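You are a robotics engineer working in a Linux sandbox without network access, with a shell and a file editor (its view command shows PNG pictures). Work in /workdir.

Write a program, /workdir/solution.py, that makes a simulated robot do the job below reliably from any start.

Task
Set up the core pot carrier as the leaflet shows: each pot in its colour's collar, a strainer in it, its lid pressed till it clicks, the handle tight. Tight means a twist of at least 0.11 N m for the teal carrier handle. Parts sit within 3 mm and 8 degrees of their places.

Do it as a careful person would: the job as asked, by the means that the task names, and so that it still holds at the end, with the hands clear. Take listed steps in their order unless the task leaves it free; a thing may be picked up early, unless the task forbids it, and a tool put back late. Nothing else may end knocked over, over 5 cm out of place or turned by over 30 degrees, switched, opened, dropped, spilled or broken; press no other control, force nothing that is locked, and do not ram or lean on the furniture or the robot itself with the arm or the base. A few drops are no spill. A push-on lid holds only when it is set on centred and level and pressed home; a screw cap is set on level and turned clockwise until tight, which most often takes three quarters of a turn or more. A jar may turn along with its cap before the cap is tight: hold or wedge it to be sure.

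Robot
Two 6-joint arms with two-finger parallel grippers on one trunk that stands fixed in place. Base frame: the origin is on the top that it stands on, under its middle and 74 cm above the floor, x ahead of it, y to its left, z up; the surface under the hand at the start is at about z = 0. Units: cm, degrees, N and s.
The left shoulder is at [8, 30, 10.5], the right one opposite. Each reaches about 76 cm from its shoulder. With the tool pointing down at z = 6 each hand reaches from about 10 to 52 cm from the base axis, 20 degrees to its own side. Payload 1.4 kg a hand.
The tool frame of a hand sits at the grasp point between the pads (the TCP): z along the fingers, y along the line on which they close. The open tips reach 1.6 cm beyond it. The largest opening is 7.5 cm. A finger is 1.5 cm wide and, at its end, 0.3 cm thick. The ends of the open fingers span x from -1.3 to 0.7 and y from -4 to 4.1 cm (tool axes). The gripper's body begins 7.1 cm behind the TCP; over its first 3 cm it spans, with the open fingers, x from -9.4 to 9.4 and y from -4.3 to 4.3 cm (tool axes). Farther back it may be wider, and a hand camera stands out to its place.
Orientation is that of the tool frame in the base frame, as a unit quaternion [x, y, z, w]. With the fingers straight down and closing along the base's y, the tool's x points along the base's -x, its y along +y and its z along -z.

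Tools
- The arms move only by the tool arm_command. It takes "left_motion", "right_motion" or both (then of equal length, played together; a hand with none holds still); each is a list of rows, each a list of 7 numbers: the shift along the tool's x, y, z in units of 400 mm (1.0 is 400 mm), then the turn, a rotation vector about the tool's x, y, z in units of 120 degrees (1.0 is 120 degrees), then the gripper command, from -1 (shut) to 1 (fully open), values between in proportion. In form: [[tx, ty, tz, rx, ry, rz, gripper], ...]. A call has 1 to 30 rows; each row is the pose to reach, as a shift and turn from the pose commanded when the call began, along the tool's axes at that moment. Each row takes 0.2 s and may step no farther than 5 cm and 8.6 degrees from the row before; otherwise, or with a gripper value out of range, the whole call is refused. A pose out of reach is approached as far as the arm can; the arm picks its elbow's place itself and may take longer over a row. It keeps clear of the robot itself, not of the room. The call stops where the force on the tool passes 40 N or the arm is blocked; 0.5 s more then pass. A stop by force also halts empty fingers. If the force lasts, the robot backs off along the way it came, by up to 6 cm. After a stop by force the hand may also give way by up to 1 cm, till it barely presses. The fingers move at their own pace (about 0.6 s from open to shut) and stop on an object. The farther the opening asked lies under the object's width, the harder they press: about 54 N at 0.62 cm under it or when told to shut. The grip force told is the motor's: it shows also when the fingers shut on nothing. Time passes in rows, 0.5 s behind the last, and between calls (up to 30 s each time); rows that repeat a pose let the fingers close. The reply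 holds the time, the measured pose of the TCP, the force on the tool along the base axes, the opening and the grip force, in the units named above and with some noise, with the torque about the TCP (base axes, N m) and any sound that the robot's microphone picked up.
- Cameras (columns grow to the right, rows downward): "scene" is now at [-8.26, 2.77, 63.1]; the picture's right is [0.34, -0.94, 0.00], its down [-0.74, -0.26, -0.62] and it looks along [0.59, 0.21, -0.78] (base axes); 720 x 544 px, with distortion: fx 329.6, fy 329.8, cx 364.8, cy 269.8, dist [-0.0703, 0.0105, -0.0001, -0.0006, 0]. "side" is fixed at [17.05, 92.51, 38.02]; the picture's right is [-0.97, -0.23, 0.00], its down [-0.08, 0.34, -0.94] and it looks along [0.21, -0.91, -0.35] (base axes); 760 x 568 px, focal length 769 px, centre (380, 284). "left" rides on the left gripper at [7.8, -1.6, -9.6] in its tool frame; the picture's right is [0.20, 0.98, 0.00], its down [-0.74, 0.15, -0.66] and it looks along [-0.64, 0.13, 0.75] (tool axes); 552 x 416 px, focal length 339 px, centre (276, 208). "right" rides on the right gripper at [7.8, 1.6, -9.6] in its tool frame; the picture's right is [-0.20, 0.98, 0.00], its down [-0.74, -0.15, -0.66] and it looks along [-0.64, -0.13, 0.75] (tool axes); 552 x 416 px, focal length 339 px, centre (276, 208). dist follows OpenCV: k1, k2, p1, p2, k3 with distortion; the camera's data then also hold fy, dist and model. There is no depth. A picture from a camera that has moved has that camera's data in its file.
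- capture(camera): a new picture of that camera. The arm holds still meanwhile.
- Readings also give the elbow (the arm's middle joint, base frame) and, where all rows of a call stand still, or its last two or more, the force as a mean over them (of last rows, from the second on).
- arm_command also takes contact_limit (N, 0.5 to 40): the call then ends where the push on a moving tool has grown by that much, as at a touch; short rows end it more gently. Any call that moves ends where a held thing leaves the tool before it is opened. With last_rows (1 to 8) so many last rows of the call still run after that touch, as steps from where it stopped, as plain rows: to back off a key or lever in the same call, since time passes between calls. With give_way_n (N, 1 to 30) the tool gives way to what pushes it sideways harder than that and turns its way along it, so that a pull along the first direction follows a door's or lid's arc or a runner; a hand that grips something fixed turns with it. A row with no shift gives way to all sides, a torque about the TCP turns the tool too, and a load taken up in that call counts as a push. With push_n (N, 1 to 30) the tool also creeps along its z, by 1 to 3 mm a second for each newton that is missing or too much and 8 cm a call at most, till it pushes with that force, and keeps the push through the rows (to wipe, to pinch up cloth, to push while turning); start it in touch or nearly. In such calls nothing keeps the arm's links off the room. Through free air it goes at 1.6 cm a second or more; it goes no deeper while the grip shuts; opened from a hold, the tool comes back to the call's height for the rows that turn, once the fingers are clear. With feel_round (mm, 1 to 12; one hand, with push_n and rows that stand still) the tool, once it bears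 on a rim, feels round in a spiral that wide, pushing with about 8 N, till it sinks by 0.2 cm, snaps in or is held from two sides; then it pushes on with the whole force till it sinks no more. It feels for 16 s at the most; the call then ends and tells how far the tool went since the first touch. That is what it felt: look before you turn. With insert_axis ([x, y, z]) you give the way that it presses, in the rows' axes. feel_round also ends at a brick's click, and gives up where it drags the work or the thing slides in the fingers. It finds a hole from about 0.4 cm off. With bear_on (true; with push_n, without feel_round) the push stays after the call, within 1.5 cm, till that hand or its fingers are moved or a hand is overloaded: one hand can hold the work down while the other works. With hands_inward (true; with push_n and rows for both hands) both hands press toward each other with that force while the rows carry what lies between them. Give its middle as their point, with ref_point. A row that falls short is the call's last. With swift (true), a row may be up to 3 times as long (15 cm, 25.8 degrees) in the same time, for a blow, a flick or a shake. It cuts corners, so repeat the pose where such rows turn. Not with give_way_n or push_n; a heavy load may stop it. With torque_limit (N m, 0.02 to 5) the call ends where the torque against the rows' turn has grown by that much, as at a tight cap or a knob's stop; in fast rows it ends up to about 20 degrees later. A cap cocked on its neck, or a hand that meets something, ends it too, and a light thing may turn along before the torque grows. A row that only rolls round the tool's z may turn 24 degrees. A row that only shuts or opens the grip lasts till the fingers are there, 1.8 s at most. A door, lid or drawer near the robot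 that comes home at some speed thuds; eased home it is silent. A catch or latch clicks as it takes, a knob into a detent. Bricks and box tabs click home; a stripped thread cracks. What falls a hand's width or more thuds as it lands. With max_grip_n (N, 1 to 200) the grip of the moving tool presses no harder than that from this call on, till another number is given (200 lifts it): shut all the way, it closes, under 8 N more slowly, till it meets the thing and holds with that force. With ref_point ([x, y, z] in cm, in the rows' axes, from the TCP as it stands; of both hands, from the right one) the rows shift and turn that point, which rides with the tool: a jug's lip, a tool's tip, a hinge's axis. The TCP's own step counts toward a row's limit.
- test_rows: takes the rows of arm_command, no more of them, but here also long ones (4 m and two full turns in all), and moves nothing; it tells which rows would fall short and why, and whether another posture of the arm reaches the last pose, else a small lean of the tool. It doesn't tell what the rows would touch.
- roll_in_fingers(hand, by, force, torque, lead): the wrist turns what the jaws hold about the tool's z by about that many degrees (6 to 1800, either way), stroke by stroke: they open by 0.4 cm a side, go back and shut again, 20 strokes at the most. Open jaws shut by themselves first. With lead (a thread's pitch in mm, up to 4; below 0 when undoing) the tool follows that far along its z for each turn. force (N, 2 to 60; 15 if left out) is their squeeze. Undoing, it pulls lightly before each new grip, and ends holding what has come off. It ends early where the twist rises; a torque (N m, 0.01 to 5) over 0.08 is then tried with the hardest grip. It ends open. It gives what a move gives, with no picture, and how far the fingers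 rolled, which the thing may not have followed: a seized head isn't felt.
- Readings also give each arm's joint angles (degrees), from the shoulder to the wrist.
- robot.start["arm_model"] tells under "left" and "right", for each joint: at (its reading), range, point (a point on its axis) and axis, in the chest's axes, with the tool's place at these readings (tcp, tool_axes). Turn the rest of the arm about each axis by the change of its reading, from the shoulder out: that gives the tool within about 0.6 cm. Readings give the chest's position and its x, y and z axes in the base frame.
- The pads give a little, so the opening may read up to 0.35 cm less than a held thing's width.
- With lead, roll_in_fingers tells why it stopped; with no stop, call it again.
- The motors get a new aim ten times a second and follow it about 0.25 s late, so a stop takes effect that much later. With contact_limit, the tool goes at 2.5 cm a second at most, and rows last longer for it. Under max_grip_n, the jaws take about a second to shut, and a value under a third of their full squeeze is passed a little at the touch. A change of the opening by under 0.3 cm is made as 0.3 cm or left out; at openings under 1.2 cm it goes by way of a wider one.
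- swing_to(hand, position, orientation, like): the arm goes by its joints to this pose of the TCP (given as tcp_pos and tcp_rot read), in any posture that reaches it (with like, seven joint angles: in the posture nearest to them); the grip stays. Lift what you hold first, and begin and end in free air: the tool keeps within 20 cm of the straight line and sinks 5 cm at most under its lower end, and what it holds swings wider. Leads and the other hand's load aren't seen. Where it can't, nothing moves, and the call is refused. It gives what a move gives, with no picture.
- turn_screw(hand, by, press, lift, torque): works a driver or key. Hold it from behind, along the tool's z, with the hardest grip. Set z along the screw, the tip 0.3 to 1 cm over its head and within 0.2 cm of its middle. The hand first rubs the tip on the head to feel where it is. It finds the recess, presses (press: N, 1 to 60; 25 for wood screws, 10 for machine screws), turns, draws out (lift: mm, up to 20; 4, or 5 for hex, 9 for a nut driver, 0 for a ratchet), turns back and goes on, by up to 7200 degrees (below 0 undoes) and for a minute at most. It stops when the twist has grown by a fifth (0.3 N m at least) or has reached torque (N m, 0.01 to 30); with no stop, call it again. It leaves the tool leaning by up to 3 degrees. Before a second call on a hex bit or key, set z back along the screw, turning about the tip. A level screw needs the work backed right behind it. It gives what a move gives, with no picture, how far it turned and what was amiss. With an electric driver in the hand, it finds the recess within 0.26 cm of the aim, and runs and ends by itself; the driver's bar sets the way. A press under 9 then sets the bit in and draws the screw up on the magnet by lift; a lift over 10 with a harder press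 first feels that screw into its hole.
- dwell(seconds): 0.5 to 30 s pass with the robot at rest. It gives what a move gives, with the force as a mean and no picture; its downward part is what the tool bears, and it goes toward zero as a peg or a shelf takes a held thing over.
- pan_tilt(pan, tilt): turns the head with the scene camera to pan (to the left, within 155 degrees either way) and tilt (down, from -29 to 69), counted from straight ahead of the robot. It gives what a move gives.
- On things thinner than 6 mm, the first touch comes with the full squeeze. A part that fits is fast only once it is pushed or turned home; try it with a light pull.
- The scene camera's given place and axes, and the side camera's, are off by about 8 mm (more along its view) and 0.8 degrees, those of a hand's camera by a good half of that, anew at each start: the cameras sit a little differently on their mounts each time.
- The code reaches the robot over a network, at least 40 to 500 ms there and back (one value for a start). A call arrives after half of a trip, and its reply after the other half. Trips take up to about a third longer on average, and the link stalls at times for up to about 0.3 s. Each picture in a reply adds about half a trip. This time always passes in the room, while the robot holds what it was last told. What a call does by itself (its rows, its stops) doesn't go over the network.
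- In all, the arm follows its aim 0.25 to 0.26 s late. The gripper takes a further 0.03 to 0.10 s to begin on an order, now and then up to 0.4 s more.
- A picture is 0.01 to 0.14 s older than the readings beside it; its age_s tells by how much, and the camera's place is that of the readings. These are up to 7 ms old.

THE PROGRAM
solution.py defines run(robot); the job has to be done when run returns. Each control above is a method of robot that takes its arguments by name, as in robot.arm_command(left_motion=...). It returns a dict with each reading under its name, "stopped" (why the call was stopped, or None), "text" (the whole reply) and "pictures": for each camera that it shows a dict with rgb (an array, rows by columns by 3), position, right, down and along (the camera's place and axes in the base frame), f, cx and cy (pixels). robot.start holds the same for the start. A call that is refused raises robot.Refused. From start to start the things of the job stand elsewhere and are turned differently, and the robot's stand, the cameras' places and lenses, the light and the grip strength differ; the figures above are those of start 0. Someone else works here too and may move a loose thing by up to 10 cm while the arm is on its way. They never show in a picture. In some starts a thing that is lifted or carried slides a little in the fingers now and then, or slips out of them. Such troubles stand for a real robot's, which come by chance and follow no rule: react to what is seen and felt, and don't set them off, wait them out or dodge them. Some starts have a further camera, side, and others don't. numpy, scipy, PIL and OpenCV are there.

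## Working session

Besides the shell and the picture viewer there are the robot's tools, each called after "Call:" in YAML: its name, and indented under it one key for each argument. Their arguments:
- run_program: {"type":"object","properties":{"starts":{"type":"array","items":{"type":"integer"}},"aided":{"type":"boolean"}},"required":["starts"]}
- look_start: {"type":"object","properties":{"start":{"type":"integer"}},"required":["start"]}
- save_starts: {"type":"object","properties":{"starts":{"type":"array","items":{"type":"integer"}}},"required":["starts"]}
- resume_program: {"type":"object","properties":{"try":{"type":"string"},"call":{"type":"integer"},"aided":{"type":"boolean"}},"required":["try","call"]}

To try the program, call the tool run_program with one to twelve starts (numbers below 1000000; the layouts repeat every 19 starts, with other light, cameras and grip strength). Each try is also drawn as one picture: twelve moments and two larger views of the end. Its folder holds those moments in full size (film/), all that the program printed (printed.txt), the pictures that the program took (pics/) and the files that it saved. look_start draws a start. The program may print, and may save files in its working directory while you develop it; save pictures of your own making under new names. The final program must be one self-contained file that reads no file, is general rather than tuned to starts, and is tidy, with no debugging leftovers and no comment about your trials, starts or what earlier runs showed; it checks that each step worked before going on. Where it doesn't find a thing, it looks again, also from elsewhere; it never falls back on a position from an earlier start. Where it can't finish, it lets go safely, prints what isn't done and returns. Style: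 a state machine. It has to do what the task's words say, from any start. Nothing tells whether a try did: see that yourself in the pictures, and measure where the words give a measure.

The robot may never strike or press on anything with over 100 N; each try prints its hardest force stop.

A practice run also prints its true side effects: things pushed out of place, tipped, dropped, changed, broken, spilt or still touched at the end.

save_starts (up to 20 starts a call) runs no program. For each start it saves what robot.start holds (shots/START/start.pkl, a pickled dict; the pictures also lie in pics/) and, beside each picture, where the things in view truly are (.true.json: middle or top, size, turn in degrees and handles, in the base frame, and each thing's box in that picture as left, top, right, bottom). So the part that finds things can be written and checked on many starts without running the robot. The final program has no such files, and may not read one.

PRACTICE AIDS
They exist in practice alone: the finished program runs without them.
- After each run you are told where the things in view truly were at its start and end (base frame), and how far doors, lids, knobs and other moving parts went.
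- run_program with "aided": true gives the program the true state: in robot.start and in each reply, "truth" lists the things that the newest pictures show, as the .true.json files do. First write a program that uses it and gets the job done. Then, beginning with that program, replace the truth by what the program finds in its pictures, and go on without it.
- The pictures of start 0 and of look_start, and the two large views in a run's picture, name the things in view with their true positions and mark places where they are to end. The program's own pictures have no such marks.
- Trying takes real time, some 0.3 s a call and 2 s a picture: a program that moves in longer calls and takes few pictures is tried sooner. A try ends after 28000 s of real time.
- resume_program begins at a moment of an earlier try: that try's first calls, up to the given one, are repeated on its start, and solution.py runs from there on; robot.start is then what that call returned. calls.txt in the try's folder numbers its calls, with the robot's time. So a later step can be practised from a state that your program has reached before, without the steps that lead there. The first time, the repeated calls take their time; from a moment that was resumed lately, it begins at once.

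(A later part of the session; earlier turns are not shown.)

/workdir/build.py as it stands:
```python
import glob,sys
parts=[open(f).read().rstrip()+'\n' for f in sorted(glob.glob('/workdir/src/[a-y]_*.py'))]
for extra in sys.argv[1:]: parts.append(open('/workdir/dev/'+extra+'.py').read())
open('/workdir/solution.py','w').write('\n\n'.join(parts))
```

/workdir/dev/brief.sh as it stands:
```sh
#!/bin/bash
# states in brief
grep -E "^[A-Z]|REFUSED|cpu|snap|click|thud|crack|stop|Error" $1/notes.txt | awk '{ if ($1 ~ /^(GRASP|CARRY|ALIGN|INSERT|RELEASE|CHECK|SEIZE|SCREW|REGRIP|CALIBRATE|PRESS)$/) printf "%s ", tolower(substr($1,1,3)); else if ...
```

Call:
run_program:
  starts: [221,224,215,227,240,148,165]

```text
start 221: the program ran to its end; ended at 944 s after 627 calls; force stops 0; side effects: none; picture: runs/031_start221/film.png
truly, at the start (base frame, cm): carrier disc middle [36.2, -15.7, 1.1], turned 135.0 degrees; red core pot middle [37.8, -41.0, 1.9], turned -90.0 degrees; white core strainer middle [44.5, -41.0, 2.2], turned -90.0 degrees; orange core pot middle [37.8, 15.8, 1.9], turned -90.0 degrees; white core strainer middle [44.5, 15.8, 2.2], turned -90.0 degrees; yellow core pot middle [37.8, 2.2, 1.9], turned -90.0 degrees; white core strainer middle [44.5, 2.2, 2.2], turned -90.0 degrees; green core pot middle [37.8, -47.8, 1.9], turned -90.0 degrees; white core strainer middle [44.5, -47.8, 2.2], turned -90.0 degrees; blue core pot middle [37.8, -34.2, 1.9], turned -90.0 degrees; white core strainer middle [44.5, -34.2, 2.2], turned -90.0 degrees; purple core pot middle [37.8, 9.0, 1.9], turned -90.0 degrees; white core strainer middle [44.5, 9.0, 2.2], turned -90.0 degrees; pale blue pot lid middle [31.1, -41.0, 1.3],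 turned -90.0 degrees; pale blue pot lid middle [31.1, 15.8, 1.3], turned -90.0 degrees; pale blue pot lid middle [31.1, 2.2, 1.3], turned -90.0 degrees
truly, at the end (base frame, cm): carrier disc middle [36.2, -15.9, 1.1], turned 137.0 degrees; red core pot middle [32.5, -20.0, 2.8], turned -53.0 degrees; white core strainer middle [41.7, -17.1, 3.5], turned -52.0 degrees; orange core pot middle [30.8, -14.7, 2.8], turned -131.0 degrees; white core strainer middle [32.4, -20.1, 3.5], turned 159.0 degrees; yellow core pot middle [34.7, -10.5, 2.8], turned -104.0 degrees; white core strainer middle [38.0, -21.3, 3.5], turned -120.0 degrees; green core pot middle [40.0, -11.8, 2.8], turned -49.0 degrees; white core strainer middle [34.7, -10.5, 3.5], turned -44.0 degrees; blue core pot middle [41.7, -17.1, 2.8], turned -56.0 degrees; white core strainer middle [40.0, -11.8, 3.5], turned -53.0 degrees; purple core pot middle [37.9, -21.2, 2.8], turned -119.0 degrees; white core strainer middle [30.9, -14.7, 3.5], turned -131.0 degrees; pale blue pot lid middle [41.7, -17.1, 4.7], turned -28.0 degrees; pale blue pot lid middle [30.8, -14.7, 4.7], turned -77.0 degrees; pale blue pot lid middle [32.5, -20.0, 4.7], turned -118.0 degrees

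start 224: the program ran to its end; ended at 880 s after 561 calls; force stops 0; side effects: none; picture: runs/031_start224/film.png
truly, at the start (base frame, cm): carrier disc middle [39.6, 14.9, 1.1], turned -54.0 degrees; red core pot middle [37.8, -11.0, 1.9], turned -90.0 degrees; white core strainer middle [44.5, -11.0, 2.2], turned -90.0 degrees; orange core pot middle [37.8, 45.8, 1.9], turned -90.0 degrees; white core strainer middle [44.5, 45.8, 2.2], turned -90.0 degrees; yellow core pot middle [37.8, 32.2, 1.9], turned -90.0 degrees; white core strainer middle [44.5, 32.2, 2.2], turned -90.0 degrees; green core pot middle [37.8, -17.8, 1.9], turned -90.0 degrees; white core strainer middle [44.5, -17.8, 2.2], turned -90.0 degrees; blue core pot middle [37.8, -4.2, 1.9], turned -90.0 degrees; white core strainer middle [44.5, -4.2, 2.2], turned -90.0 degrees; purple core pot middle [37.8, 39.0, 1.9], turned -90.0 degrees; white core strainer middle [44.5, 39.0, 2.2], turned -90.0 degrees; pale blue pot lid middle [31.1, -11.0, 1.3], turned -90.0 degrees; pale blue pot lid middle [31.1, 45.8, 1.3], turned -90.0 degrees; pale blue pot lid middle [31.1, 32.2, 1.3], turned -90.0 degrees
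truly, at the end (base frame, cm): carrier disc middle [39.6, 14.9, 1.1], turned -54.0 degrees; red core pot middle [44.2, 18.2, 2.8], turned -71.0 degrees; white core strainer middle [35.2, 11.5, 3.5], turned -51.0 degrees; orange core pot middle [44.8, 12.6, 2.8], turned -119.0 degrees; white core strainer middle [40.2, 9.4, 3.5], turned -128.0 degrees; yellow core pot middle [40.2, 9.3, 2.8], turned -121.0 degrees; white core strainer middle [44.8, 12.6, 3.5], turned -109.0 degrees; green core pot middle [35.1, 11.6, 2.8], turned -21.0 degrees; white core strainer middle [34.6, 17.2, 3.5], turned 10.0 degrees; blue core pot middle [34.6, 17.2, 2.8], turned -59.0 degrees; white core strainer middle [39.1, 20.4, 3.5], turned -33.0 degrees; purple core pot middle [39.1, 20.5, 2.8], turned -122.0 degrees; white core strainer middle [44.3, 18.2, 3.5], turned -127.0 degrees; pale blue pot lid middle [35.1, 11.6, 4.7], turned -116.0 degrees; pale blue pot lid middle [40.2, 9.3, 4.7], turned -110.0 degrees; pale blue pot lid middle [44.8, 12.6, 4.7], turned -119.0 degrees

start 215: the program ran to its end; ended at 894 s after 579 calls; force stops 0; side effects: none; picture: runs/031_start215/film.png
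truly, at the start (base frame, cm): carrier disc middle [38.5, 13.7, 1.1], turned 131.0 degrees; red core pot middle [37.8, -11.0, 1.9], turned -90.0 degrees; white core strainer middle [44.5, -11.0, 2.2], turned -90.0 degrees; orange core pot middle [38.3, 46.1, 1.9], turned -85.0 degrees; white core strainer middle [45.0, 46.7, 2.2], turned -85.0 degrees; yellow core pot middle [39.5, 32.5, 1.9], turned -85.0 degrees; white core strainer middle [46.2, 33.1, 2.2], turned -85.0 degrees; green core pot middle [37.8, -17.8, 1.9], turned -90.0 degrees; white core strainer middle [44.5, -17.8, 2.2], turned -90.0 degrees; blue core pot middle [37.8, -4.2, 1.9], turned -90.0 degrees; white core strainer middle [44.5, -4.2, 2.2], turned -90.0 degrees; purple core pot middle [38.9, 39.3, 1.9], turned -85.0 degrees; white core strainer middle [45.6, 39.9, 2.2], turned -85.0 degrees; pale blue pot lid middle [31.1, -11.0, 1.3], turned -90.0 degrees; pale blue pot lid middle [31.6, 45.5, 1.3], turned -85.0 degrees; pale blue pot lid middle [32.8, 32.0, 1.3], turned -85.0 degrees
truly, at the end (base frame, cm): carrier disc middle [38.4, 13.7, 1.1], turned 132.0 degrees; red core pot middle [34.3, 9.9, 2.8], turned -91.0 degrees; white core strainer middle [37.3, 19.2, 3.5], turned 15.0 degrees; orange core pot middle [33.1, 15.4, 2.8], turned -123.0 degrees; white core strainer middle [42.7, 17.4, 3.5], turned -129.0 degrees; yellow core pot middle [37.3, 19.2, 2.8], turned -122.0 degrees; white core strainer middle [43.8, 11.9, 3.5], turned -115.0 degrees; green core pot middle [42.6, 17.4, 2.8], turned 21.0 degrees; white core strainer middle [33.1, 15.3, 3.5], turned -37.0 degrees; blue core pot middle [43.8, 12.0, 2.8], turned -70.0 degrees; white core strainer middle [34.2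, 9.9, 3.5], turned -94.0 degrees; purple core pot middle [39.7, 8.2, 2.8], turned -135.0 degrees; white core strainer middle [39.7, 8.2, 3.5], turned -134.0 degrees; pale blue pot lid middle [37.3, 19.2, 4.7], turned -80.0 degrees; pale blue pot lid middle [42.6, 17.4, 4.7], turned -167.0 degrees; pale blue pot lid middle [43.8, 11.9, 4.7], turned -125.0 degrees

start 227: the program ran to its end; ended at 888 s after 564 calls; force stops 0; side effects: none; picture: runs/031_start227/film.png
truly, at the start (base frame, cm): carrier disc middle [29.8, -23.4, 1.1], turned -78.0 degrees; red core pot middle [37.8, -46.0, 1.9], turned -90.0 degrees; white core strainer middle [44.5, -46.0, 2.2], turned -90.0 degrees; orange core pot middle [35.1, 8.9, 1.9], turned -78.0 degrees; white core strainer middle [41.7, 10.3, 2.2], turned -78.0 degrees; yellow core pot middle [37.9, -4.4, 1.9], turned -78.0 degrees; white core strainer middle [44.5, -3.0, 2.2], turned -78.0 degrees; green core pot middle [37.8, -52.8, 1.9], turned -90.0 degrees; white core strainer middle [44.5, -52.8, 2.2], turned -90.0 degrees; blue core pot middle [37.8, -39.2, 1.9], turned -90.0 degrees; white core strainer middle [44.5, -39.2, 2.2], turned -90.0 degrees; purple core pot middle [36.5, 2.3, 1.9], turned -78.0 degrees; white core strainer middle [43.1, 3.6, 2.2], turned -78.0 degrees; pale blue pot lid middle [31.1, -46.0, 1.3], turned -90.0 degrees; pale blue pot lid middle [28.6, 7.5, 1.3], turned -78.0 degrees; pale blue pot lid middle [31.4, -5.8, 1.3], turned -78.0 degrees
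truly, at the end (base frame, cm): carrier disc middle [30.0, -23.5, 1.1], turned -74.0 degrees; red core pot middle [35.4, -22.0, 2.8], turned -75.0 degrees; white core strainer middle [31.5, -18.0, 3.5], turned -44.0 degrees; orange core pot middle [34.0, -27.4, 2.8], turned -114.0 degrees; white core strainer middle [24.7, -24.9, 3.5], turned -144.0 degrees; yellow core pot middle [28.6, -28.9, 2.8], turned -113.0 degrees; white core strainer middle [26.1, -19.5, 3.5], turned -61.0 degrees; green core pot middle [24.6, -24.9, 2.8], turned -94.0 degrees; white core strainer middle [34.0, -27.4, 3.5], turned -53.0 degrees; blue core pot middle [26.0, -19.5, 2.8], turned -55.0 degrees; white core strainer middle [35.4, -22.1, 3.5], turned -64.0 degrees; purple core pot middle [31.5, -18.0, 2.8], turned -104.0 degrees; white core strainer middle [28.6, -28.9, 3.5], turned -135.0 degrees; pale blue pot lid middle [31.5, -18.0, 4.7], turned -66.0 degrees; pale blue pot lid middle [24.6, -24.9, 4.7], turned -145.0 degrees; pale blue pot lid middle [26.0, -19.5, 4.7], turned -104.0 degrees

start 240: the program ran to its end; ended at 855 s after 602 calls; force stops 0; side effects: none; picture: runs/031_start240/film.png
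truly, at the start (base frame, cm): carrier disc middle [36.2, -15.7, 1.1], turned 135.0 degrees; red core pot middle [37.8, -41.0, 1.9], turned -90.0 degrees; white core strainer middle [44.5, -41.0, 2.2], turned -90.0 degrees; orange core pot middle [37.8, 15.8, 1.9], turned -90.0 degrees; white core strainer middle [44.5, 15.8, 2.2], turned -90.0 degrees; yellow core pot middle [37.8, 2.2, 1.9], turned -90.0 degrees; white core strainer middle [44.5, 2.2, 2.2], turned -90.0 degrees; green core pot middle [37.8, -47.8, 1.9], turned -90.0 degrees; white core strainer middle [44.5, -47.8, 2.2], turned -90.0 degrees; blue core pot middle [37.8, -34.2, 1.9], turned -90.0 degrees; white core strainer middle [44.5, -34.2, 2.2], turned -90.0 degrees; purple core pot middle [37.8, 9.0, 1.9], turned -90.0 degrees; white core strainer middle [44.5, 9.0, 2.2], turned -90.0 degrees; pale blue pot lid middle [31.1, -41.0, 1.3], turned -90.0 degrees; pale blue pot lid middle [31.1, 15.8, 1.3], turned -90.0 degrees; pale blue pot lid middle [31.1, 2.2, 1.3], turned -90.0 degrees
truly, at the end (base frame, cm): carrier disc middle [36.2, -15.9, 1.1], turned 138.0 degrees; red core pot middle [32.5, -20.1, 2.8], turned -55.0 degrees; white core strainer middle [41.8, -17.0, 3.5], turned -50.0 degrees; orange core pot middle [30.8, -14.7, 2.8], turned -129.0 degrees; white core strainer middle [32.5, -20.0, 3.5], turned 173.0 degrees; yellow core pot middle [34.6, -10.5, 2.8], turned -106.0 degrees; white core strainer middle [38.0, -21.2, 3.5], turned -116.0 degrees; green core pot middle [40.0, -11.8, 2.8], turned -45.0 degrees; white core strainer middle [34.6, -10.6, 3.5], turned -46.0 degrees; blue core pot middle [41.7, -17.1, 2.8], turned -57.0 degrees; white core strainer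 middle [40.0, -11.7, 3.5], turned -56.0 degrees; purple core pot middle [38.0, -21.2, 2.8], turned -116.0 degrees; white core strainer middle [30.8, -14.7, 3.5], turned -129.0 degrees; pale blue pot lid middle [41.7, -17.1, 4.7], turned -100.0 degrees; pale blue pot lid middle [32.5, -20.1, 4.7], turned -127.0 degrees; pale blue pot lid middle [38.0, -21.2, 4.7], turned -106.0 degrees

start 148: the program ran to its end; ended at 899 s after 579 calls; force stops 0; side effects: none; picture: runs/031_start148/film.png
truly, at the start (base frame, cm): carrier disc middle [39.6, 14.9, 1.1], turned -54.0 degrees; red core pot middle [37.8, -11.0, 1.9], turned -90.0 degrees; white core strainer middle [44.5, -11.0, 2.2], turned -90.0 degrees; orange core pot middle [37.8, 45.8, 1.9], turned -90.0 degrees; white core strainer middle [44.5, 45.8, 2.2], turned -90.0 degrees; yellow core pot middle [37.8, 32.2, 1.9], turned -90.0 degrees; white core strainer middle [44.5, 32.2, 2.2], turned -90.0 degrees; green core pot middle [37.8, -17.8, 1.9], turned -90.0 degrees; white core strainer middle [44.5, -17.8, 2.2], turned -90.0 degrees; blue core pot middle [37.8, -4.2, 1.9], turned -90.0 degrees; white core strainer middle [44.5, -4.2, 2.2], turned -90.0 degrees; purple core pot middle [37.8, 39.0, 1.9], turned -90.0 degrees; white core strainer middle [44.5, 39.0, 2.2], turned -90.0 degrees; pale blue pot lid middle [31.1, -11.0, 1.3], turned -90.0 degrees; pale blue pot lid middle [31.1, 45.8, 1.3], turned -90.0 degrees; pale blue pot lid middle [31.1, 32.2, 1.3], turned -90.0 degrees
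truly, at the end (base frame, cm): carrier disc middle [39.5, 14.9, 1.1], turned -52.0 degrees; red core pot middle [44.0, 18.4, 2.8], turned -68.0 degrees; white core strainer middle [35.2, 11.4, 3.5], turned -52.0 degrees; orange core pot middle [44.7, 12.8, 2.8], turned -119.0 degrees; white core strainer middle [40.4, 9.3, 3.5], turned -128.0 degrees; yellow core pot middle [40.3, 9.4, 2.8], turned -118.0 degrees; white core strainer middle [44.8, 12.8, 3.5], turned -118.0 degrees; green core pot middle [35.1, 11.4, 2.8], turned -21.0 degrees; white core strainer middle [34.3, 17.0, 3.5], turned -1.0 degrees; blue core pot middle [34.4, 17.0, 2.8], turned -58.0 degrees; white core strainer middle [38.8, 20.4, 3.5], turned -39.0 degrees; purple core pot middle [38.8, 20.4, 2.8], turned -119.0 degrees; white core strainer middle [44.0, 18.3, 3.5], turned -128.0 degrees; pale blue pot lid middle [35.1, 11.4, 4.7], turned -129.0 degrees; pale blue pot lid middle [40.3, 9.4, 4.7], turned -108.0 degrees; pale blue pot lid middle [44.7, 12.8, 4.7], turned -130.0 degrees

start 165: the program ran to its end; ended at 968 s after 648 calls; force stops 0; side effects: none; picture: runs/031_start165/film.png
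truly, at the start (base frame, cm): carrier disc middle [39.4, -5.4, 1.1], turned -39.0 degrees; red core pot middle [55.7, -23.5, 1.9], turned -45.0 degrees; white core strainer middle [60.5, -18.7, 2.2], turned -45.0 degrees; orange core pot middle [17.4, 15.8, 1.9], turned -42.0 degrees; white core strainer middle [21.9, 20.8, 2.2], turned -42.0 degrees; yellow core pot middle [27.6, 6.8, 1.9], turned -42.0 degrees; white core strainer middle [32.0, 11.8, 2.2], turned -42.0 degrees; green core pot middle [60.5, -28.3, 1.9], turned -45.0 degrees; white core strainer middle [65.3, -23.5, 2.2], turned -45.0 degrees; blue core pot middle [50.9, -18.7, 1.9], turned -45.0 degrees; white core strainer middle [55.6, -13.9, 2.2], turned -45.0 degrees; purple core pot middle [22.5, 11.3, 1.9], turned -42.0 degrees; white core strainer middle [27.0, 16.3, 2.2], turned -42.0 degrees; pale blue pot lid middle [51.0, -28.2, 1.3], turned -45.0 degrees; pale blue pot lid middle [13.0, 10.8, 1.3], turned -42.0 degrees; pale blue pot lid middle [23.1, 1.8, 1.3], turned -42.0 degrees
truly, at the end (base frame, cm): carrier disc middle [39.2, -5.5, 1.1], turned -39.0 degrees; red core pot middle [42.7, -1.2, 2.8], turned -6.0 degrees; white core strainer middle [41.3, -10.6, 3.5], turned -38.0 degrees; orange core pot middle [44.8, -6.3, 2.8], turned -63.0 degrees; white core strainer middle [37.2, -0.2, 3.5], turned -91.0 degrees; yellow core pot middle [41.3, -10.6, 2.8], turned -69.0 degrees; white core strainer middle [42.8, -1.3, 3.5], turned -34.0 degrees; green core pot middle [35.8, -9.8, 2.8], turned -11.0 degrees; white core strainer middle [33.7, -4.5, 3.5], turned -25.0 degrees; blue core pot middle [33.7, -4.6, 2.8], turned -7.0 degrees; white core strainer middle [35.8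, -9.9, 3.5], turned -12.0 degrees; purple core pot middle [37.2, -0.3, 2.8], turned -31.0 degrees; white core strainer middle [44.8, -6.3, 3.5], turned -71.0 degrees; pale blue pot lid middle [33.7, -4.6, 4.7], turned 26.0 degrees; pale blue pot lid middle [41.3, -10.6, 4.7], turned -83.0 degrees; pale blue pot lid middle [42.7, -1.2, 4.7], turned -26.0 degrees
```

```bash
cd /workdir && bash dev/brief.sh runs/031_start165 2>&1 | cut -c1-200 | head -60; ls runs | tail -10
```

```text
SURVEY t0 None | cal cal cal cal cal cal 
t39 yellow pot right -> yellow cost 1.2 | gra car ali ins rel che 
t62 purple pot left -> purple cost 1.2 | gra car ali ins rel che 
t86 blue pot right -> blue cost 1.3 | gra car ali ins rel che 
t114 orange pot right -> orange cost 1.4 | gra car ali ins rel che 
t135 red pot right -> red cost 1.6 | gra car ali ins rel che 
t158 green pot right -> green cost 3.2 | gra car ali ins rel che 
t182 strainer left -> red cost 1.1 | gra car ali ins rel che 
t206 strainer right -> orange cost 1.4 | gra car ali ins rel che 
t237 strainer left -> purple cost 1.0 | gra car ali ins rel che 
t264 strainer right -> [ 29.8 -15.2   0. ] cost 2.4 | gra SET_DOWN t280 strainer | 
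t289 strainer right -> yellow cost 0.8 | gra car ali ins rel che 
t311 strainer right -> [ 29.8 -15.2   0. ] cost 3.3 | gra SET_DOWN t321 strainer | 
t331 strainer right -> blue cost 0.8 | gra car ali ins rel che SEARCH t353 strainer | 
t359 strainer right -> green cost 2.0 | gra car ali ins rel che 
t384 lid left -> red cost 1.2 | gra car ali HOOK t407 lid | ali HOOK t418 lid | ali HOOK t429 lid | rel che pre SNAP#348 
t448 lid right -> orange cost 1.3 | gra car ali HOOK t472 lid | rel che pre SNAP#377 
t487 lid right -> purple cost 1.1 | gra car ali HOOK t504 lid | ali HOOK t515 lid | rel che pre SNAP#417 
t533 lid right -> yellow cost 0.9 | gra car ali HOOK t550 lid | rel che pre SNAP#443 
t565 lid right -> blue cost 1.0 | gra car ali HOOK t583 lid | rel che pre SNAP#473 
t602 lid right -> green cost 1.4 | gra car ali HOOK t621 lid | rel che pre SNAP#501 SEARCH t637 handle | 
t640 handle right -> [ 30.63 -20.98   1.32] cost 6.9 | gra SET_DOWN t649 handle | 
t661 handle right -> [ 33.  -19.6   0. ] cost 4.2 | gra SET_DOWN t670 handle | 
t683 handle right -> centre cost 2.5 | gra car ali ins ENGAGE t714 handle | strokes scr   #638 t952.8 arm r n24 [39.12 -5.46  8.9 ] F [-2.1 -1.1  0.1] Tz -0.12 w 2.46 g 34.1 stopped in row 23 (right h
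027_start156
027_start160
027_start165
031_start148
031_start165
031_start215
031_start221
031_start224
031_start227
031_start240
```

```bash
cd /workdir && python build.py && wc -l solution.py && diff solution.py tmp/solution_027.py | head -40
```

```text
2252 solution.py
205c205
<         self.gains, self.counts, self.bright = np.ones(3, np.float32), np.zeros((len(self.TINTS) - 1,) * 2), 0.0
---
>         self.gains, self.counts = np.ones(3, np.float32), np.zeros((len(self.TINTS) - 1,) * 2)
209,210c209
<         self.bright = max(self.bright, np.percentile(pixels[:, 1], 80))
<         tint, lit = np.log(pixels[:, 1:2] / pixels[:, ::2]), pixels[:, 1] > self.bright / 2
---
>         tint, lit = np.log(pixels[:, 1:2] / pixels[:, ::2]), pixels[:, 1] > 90
```

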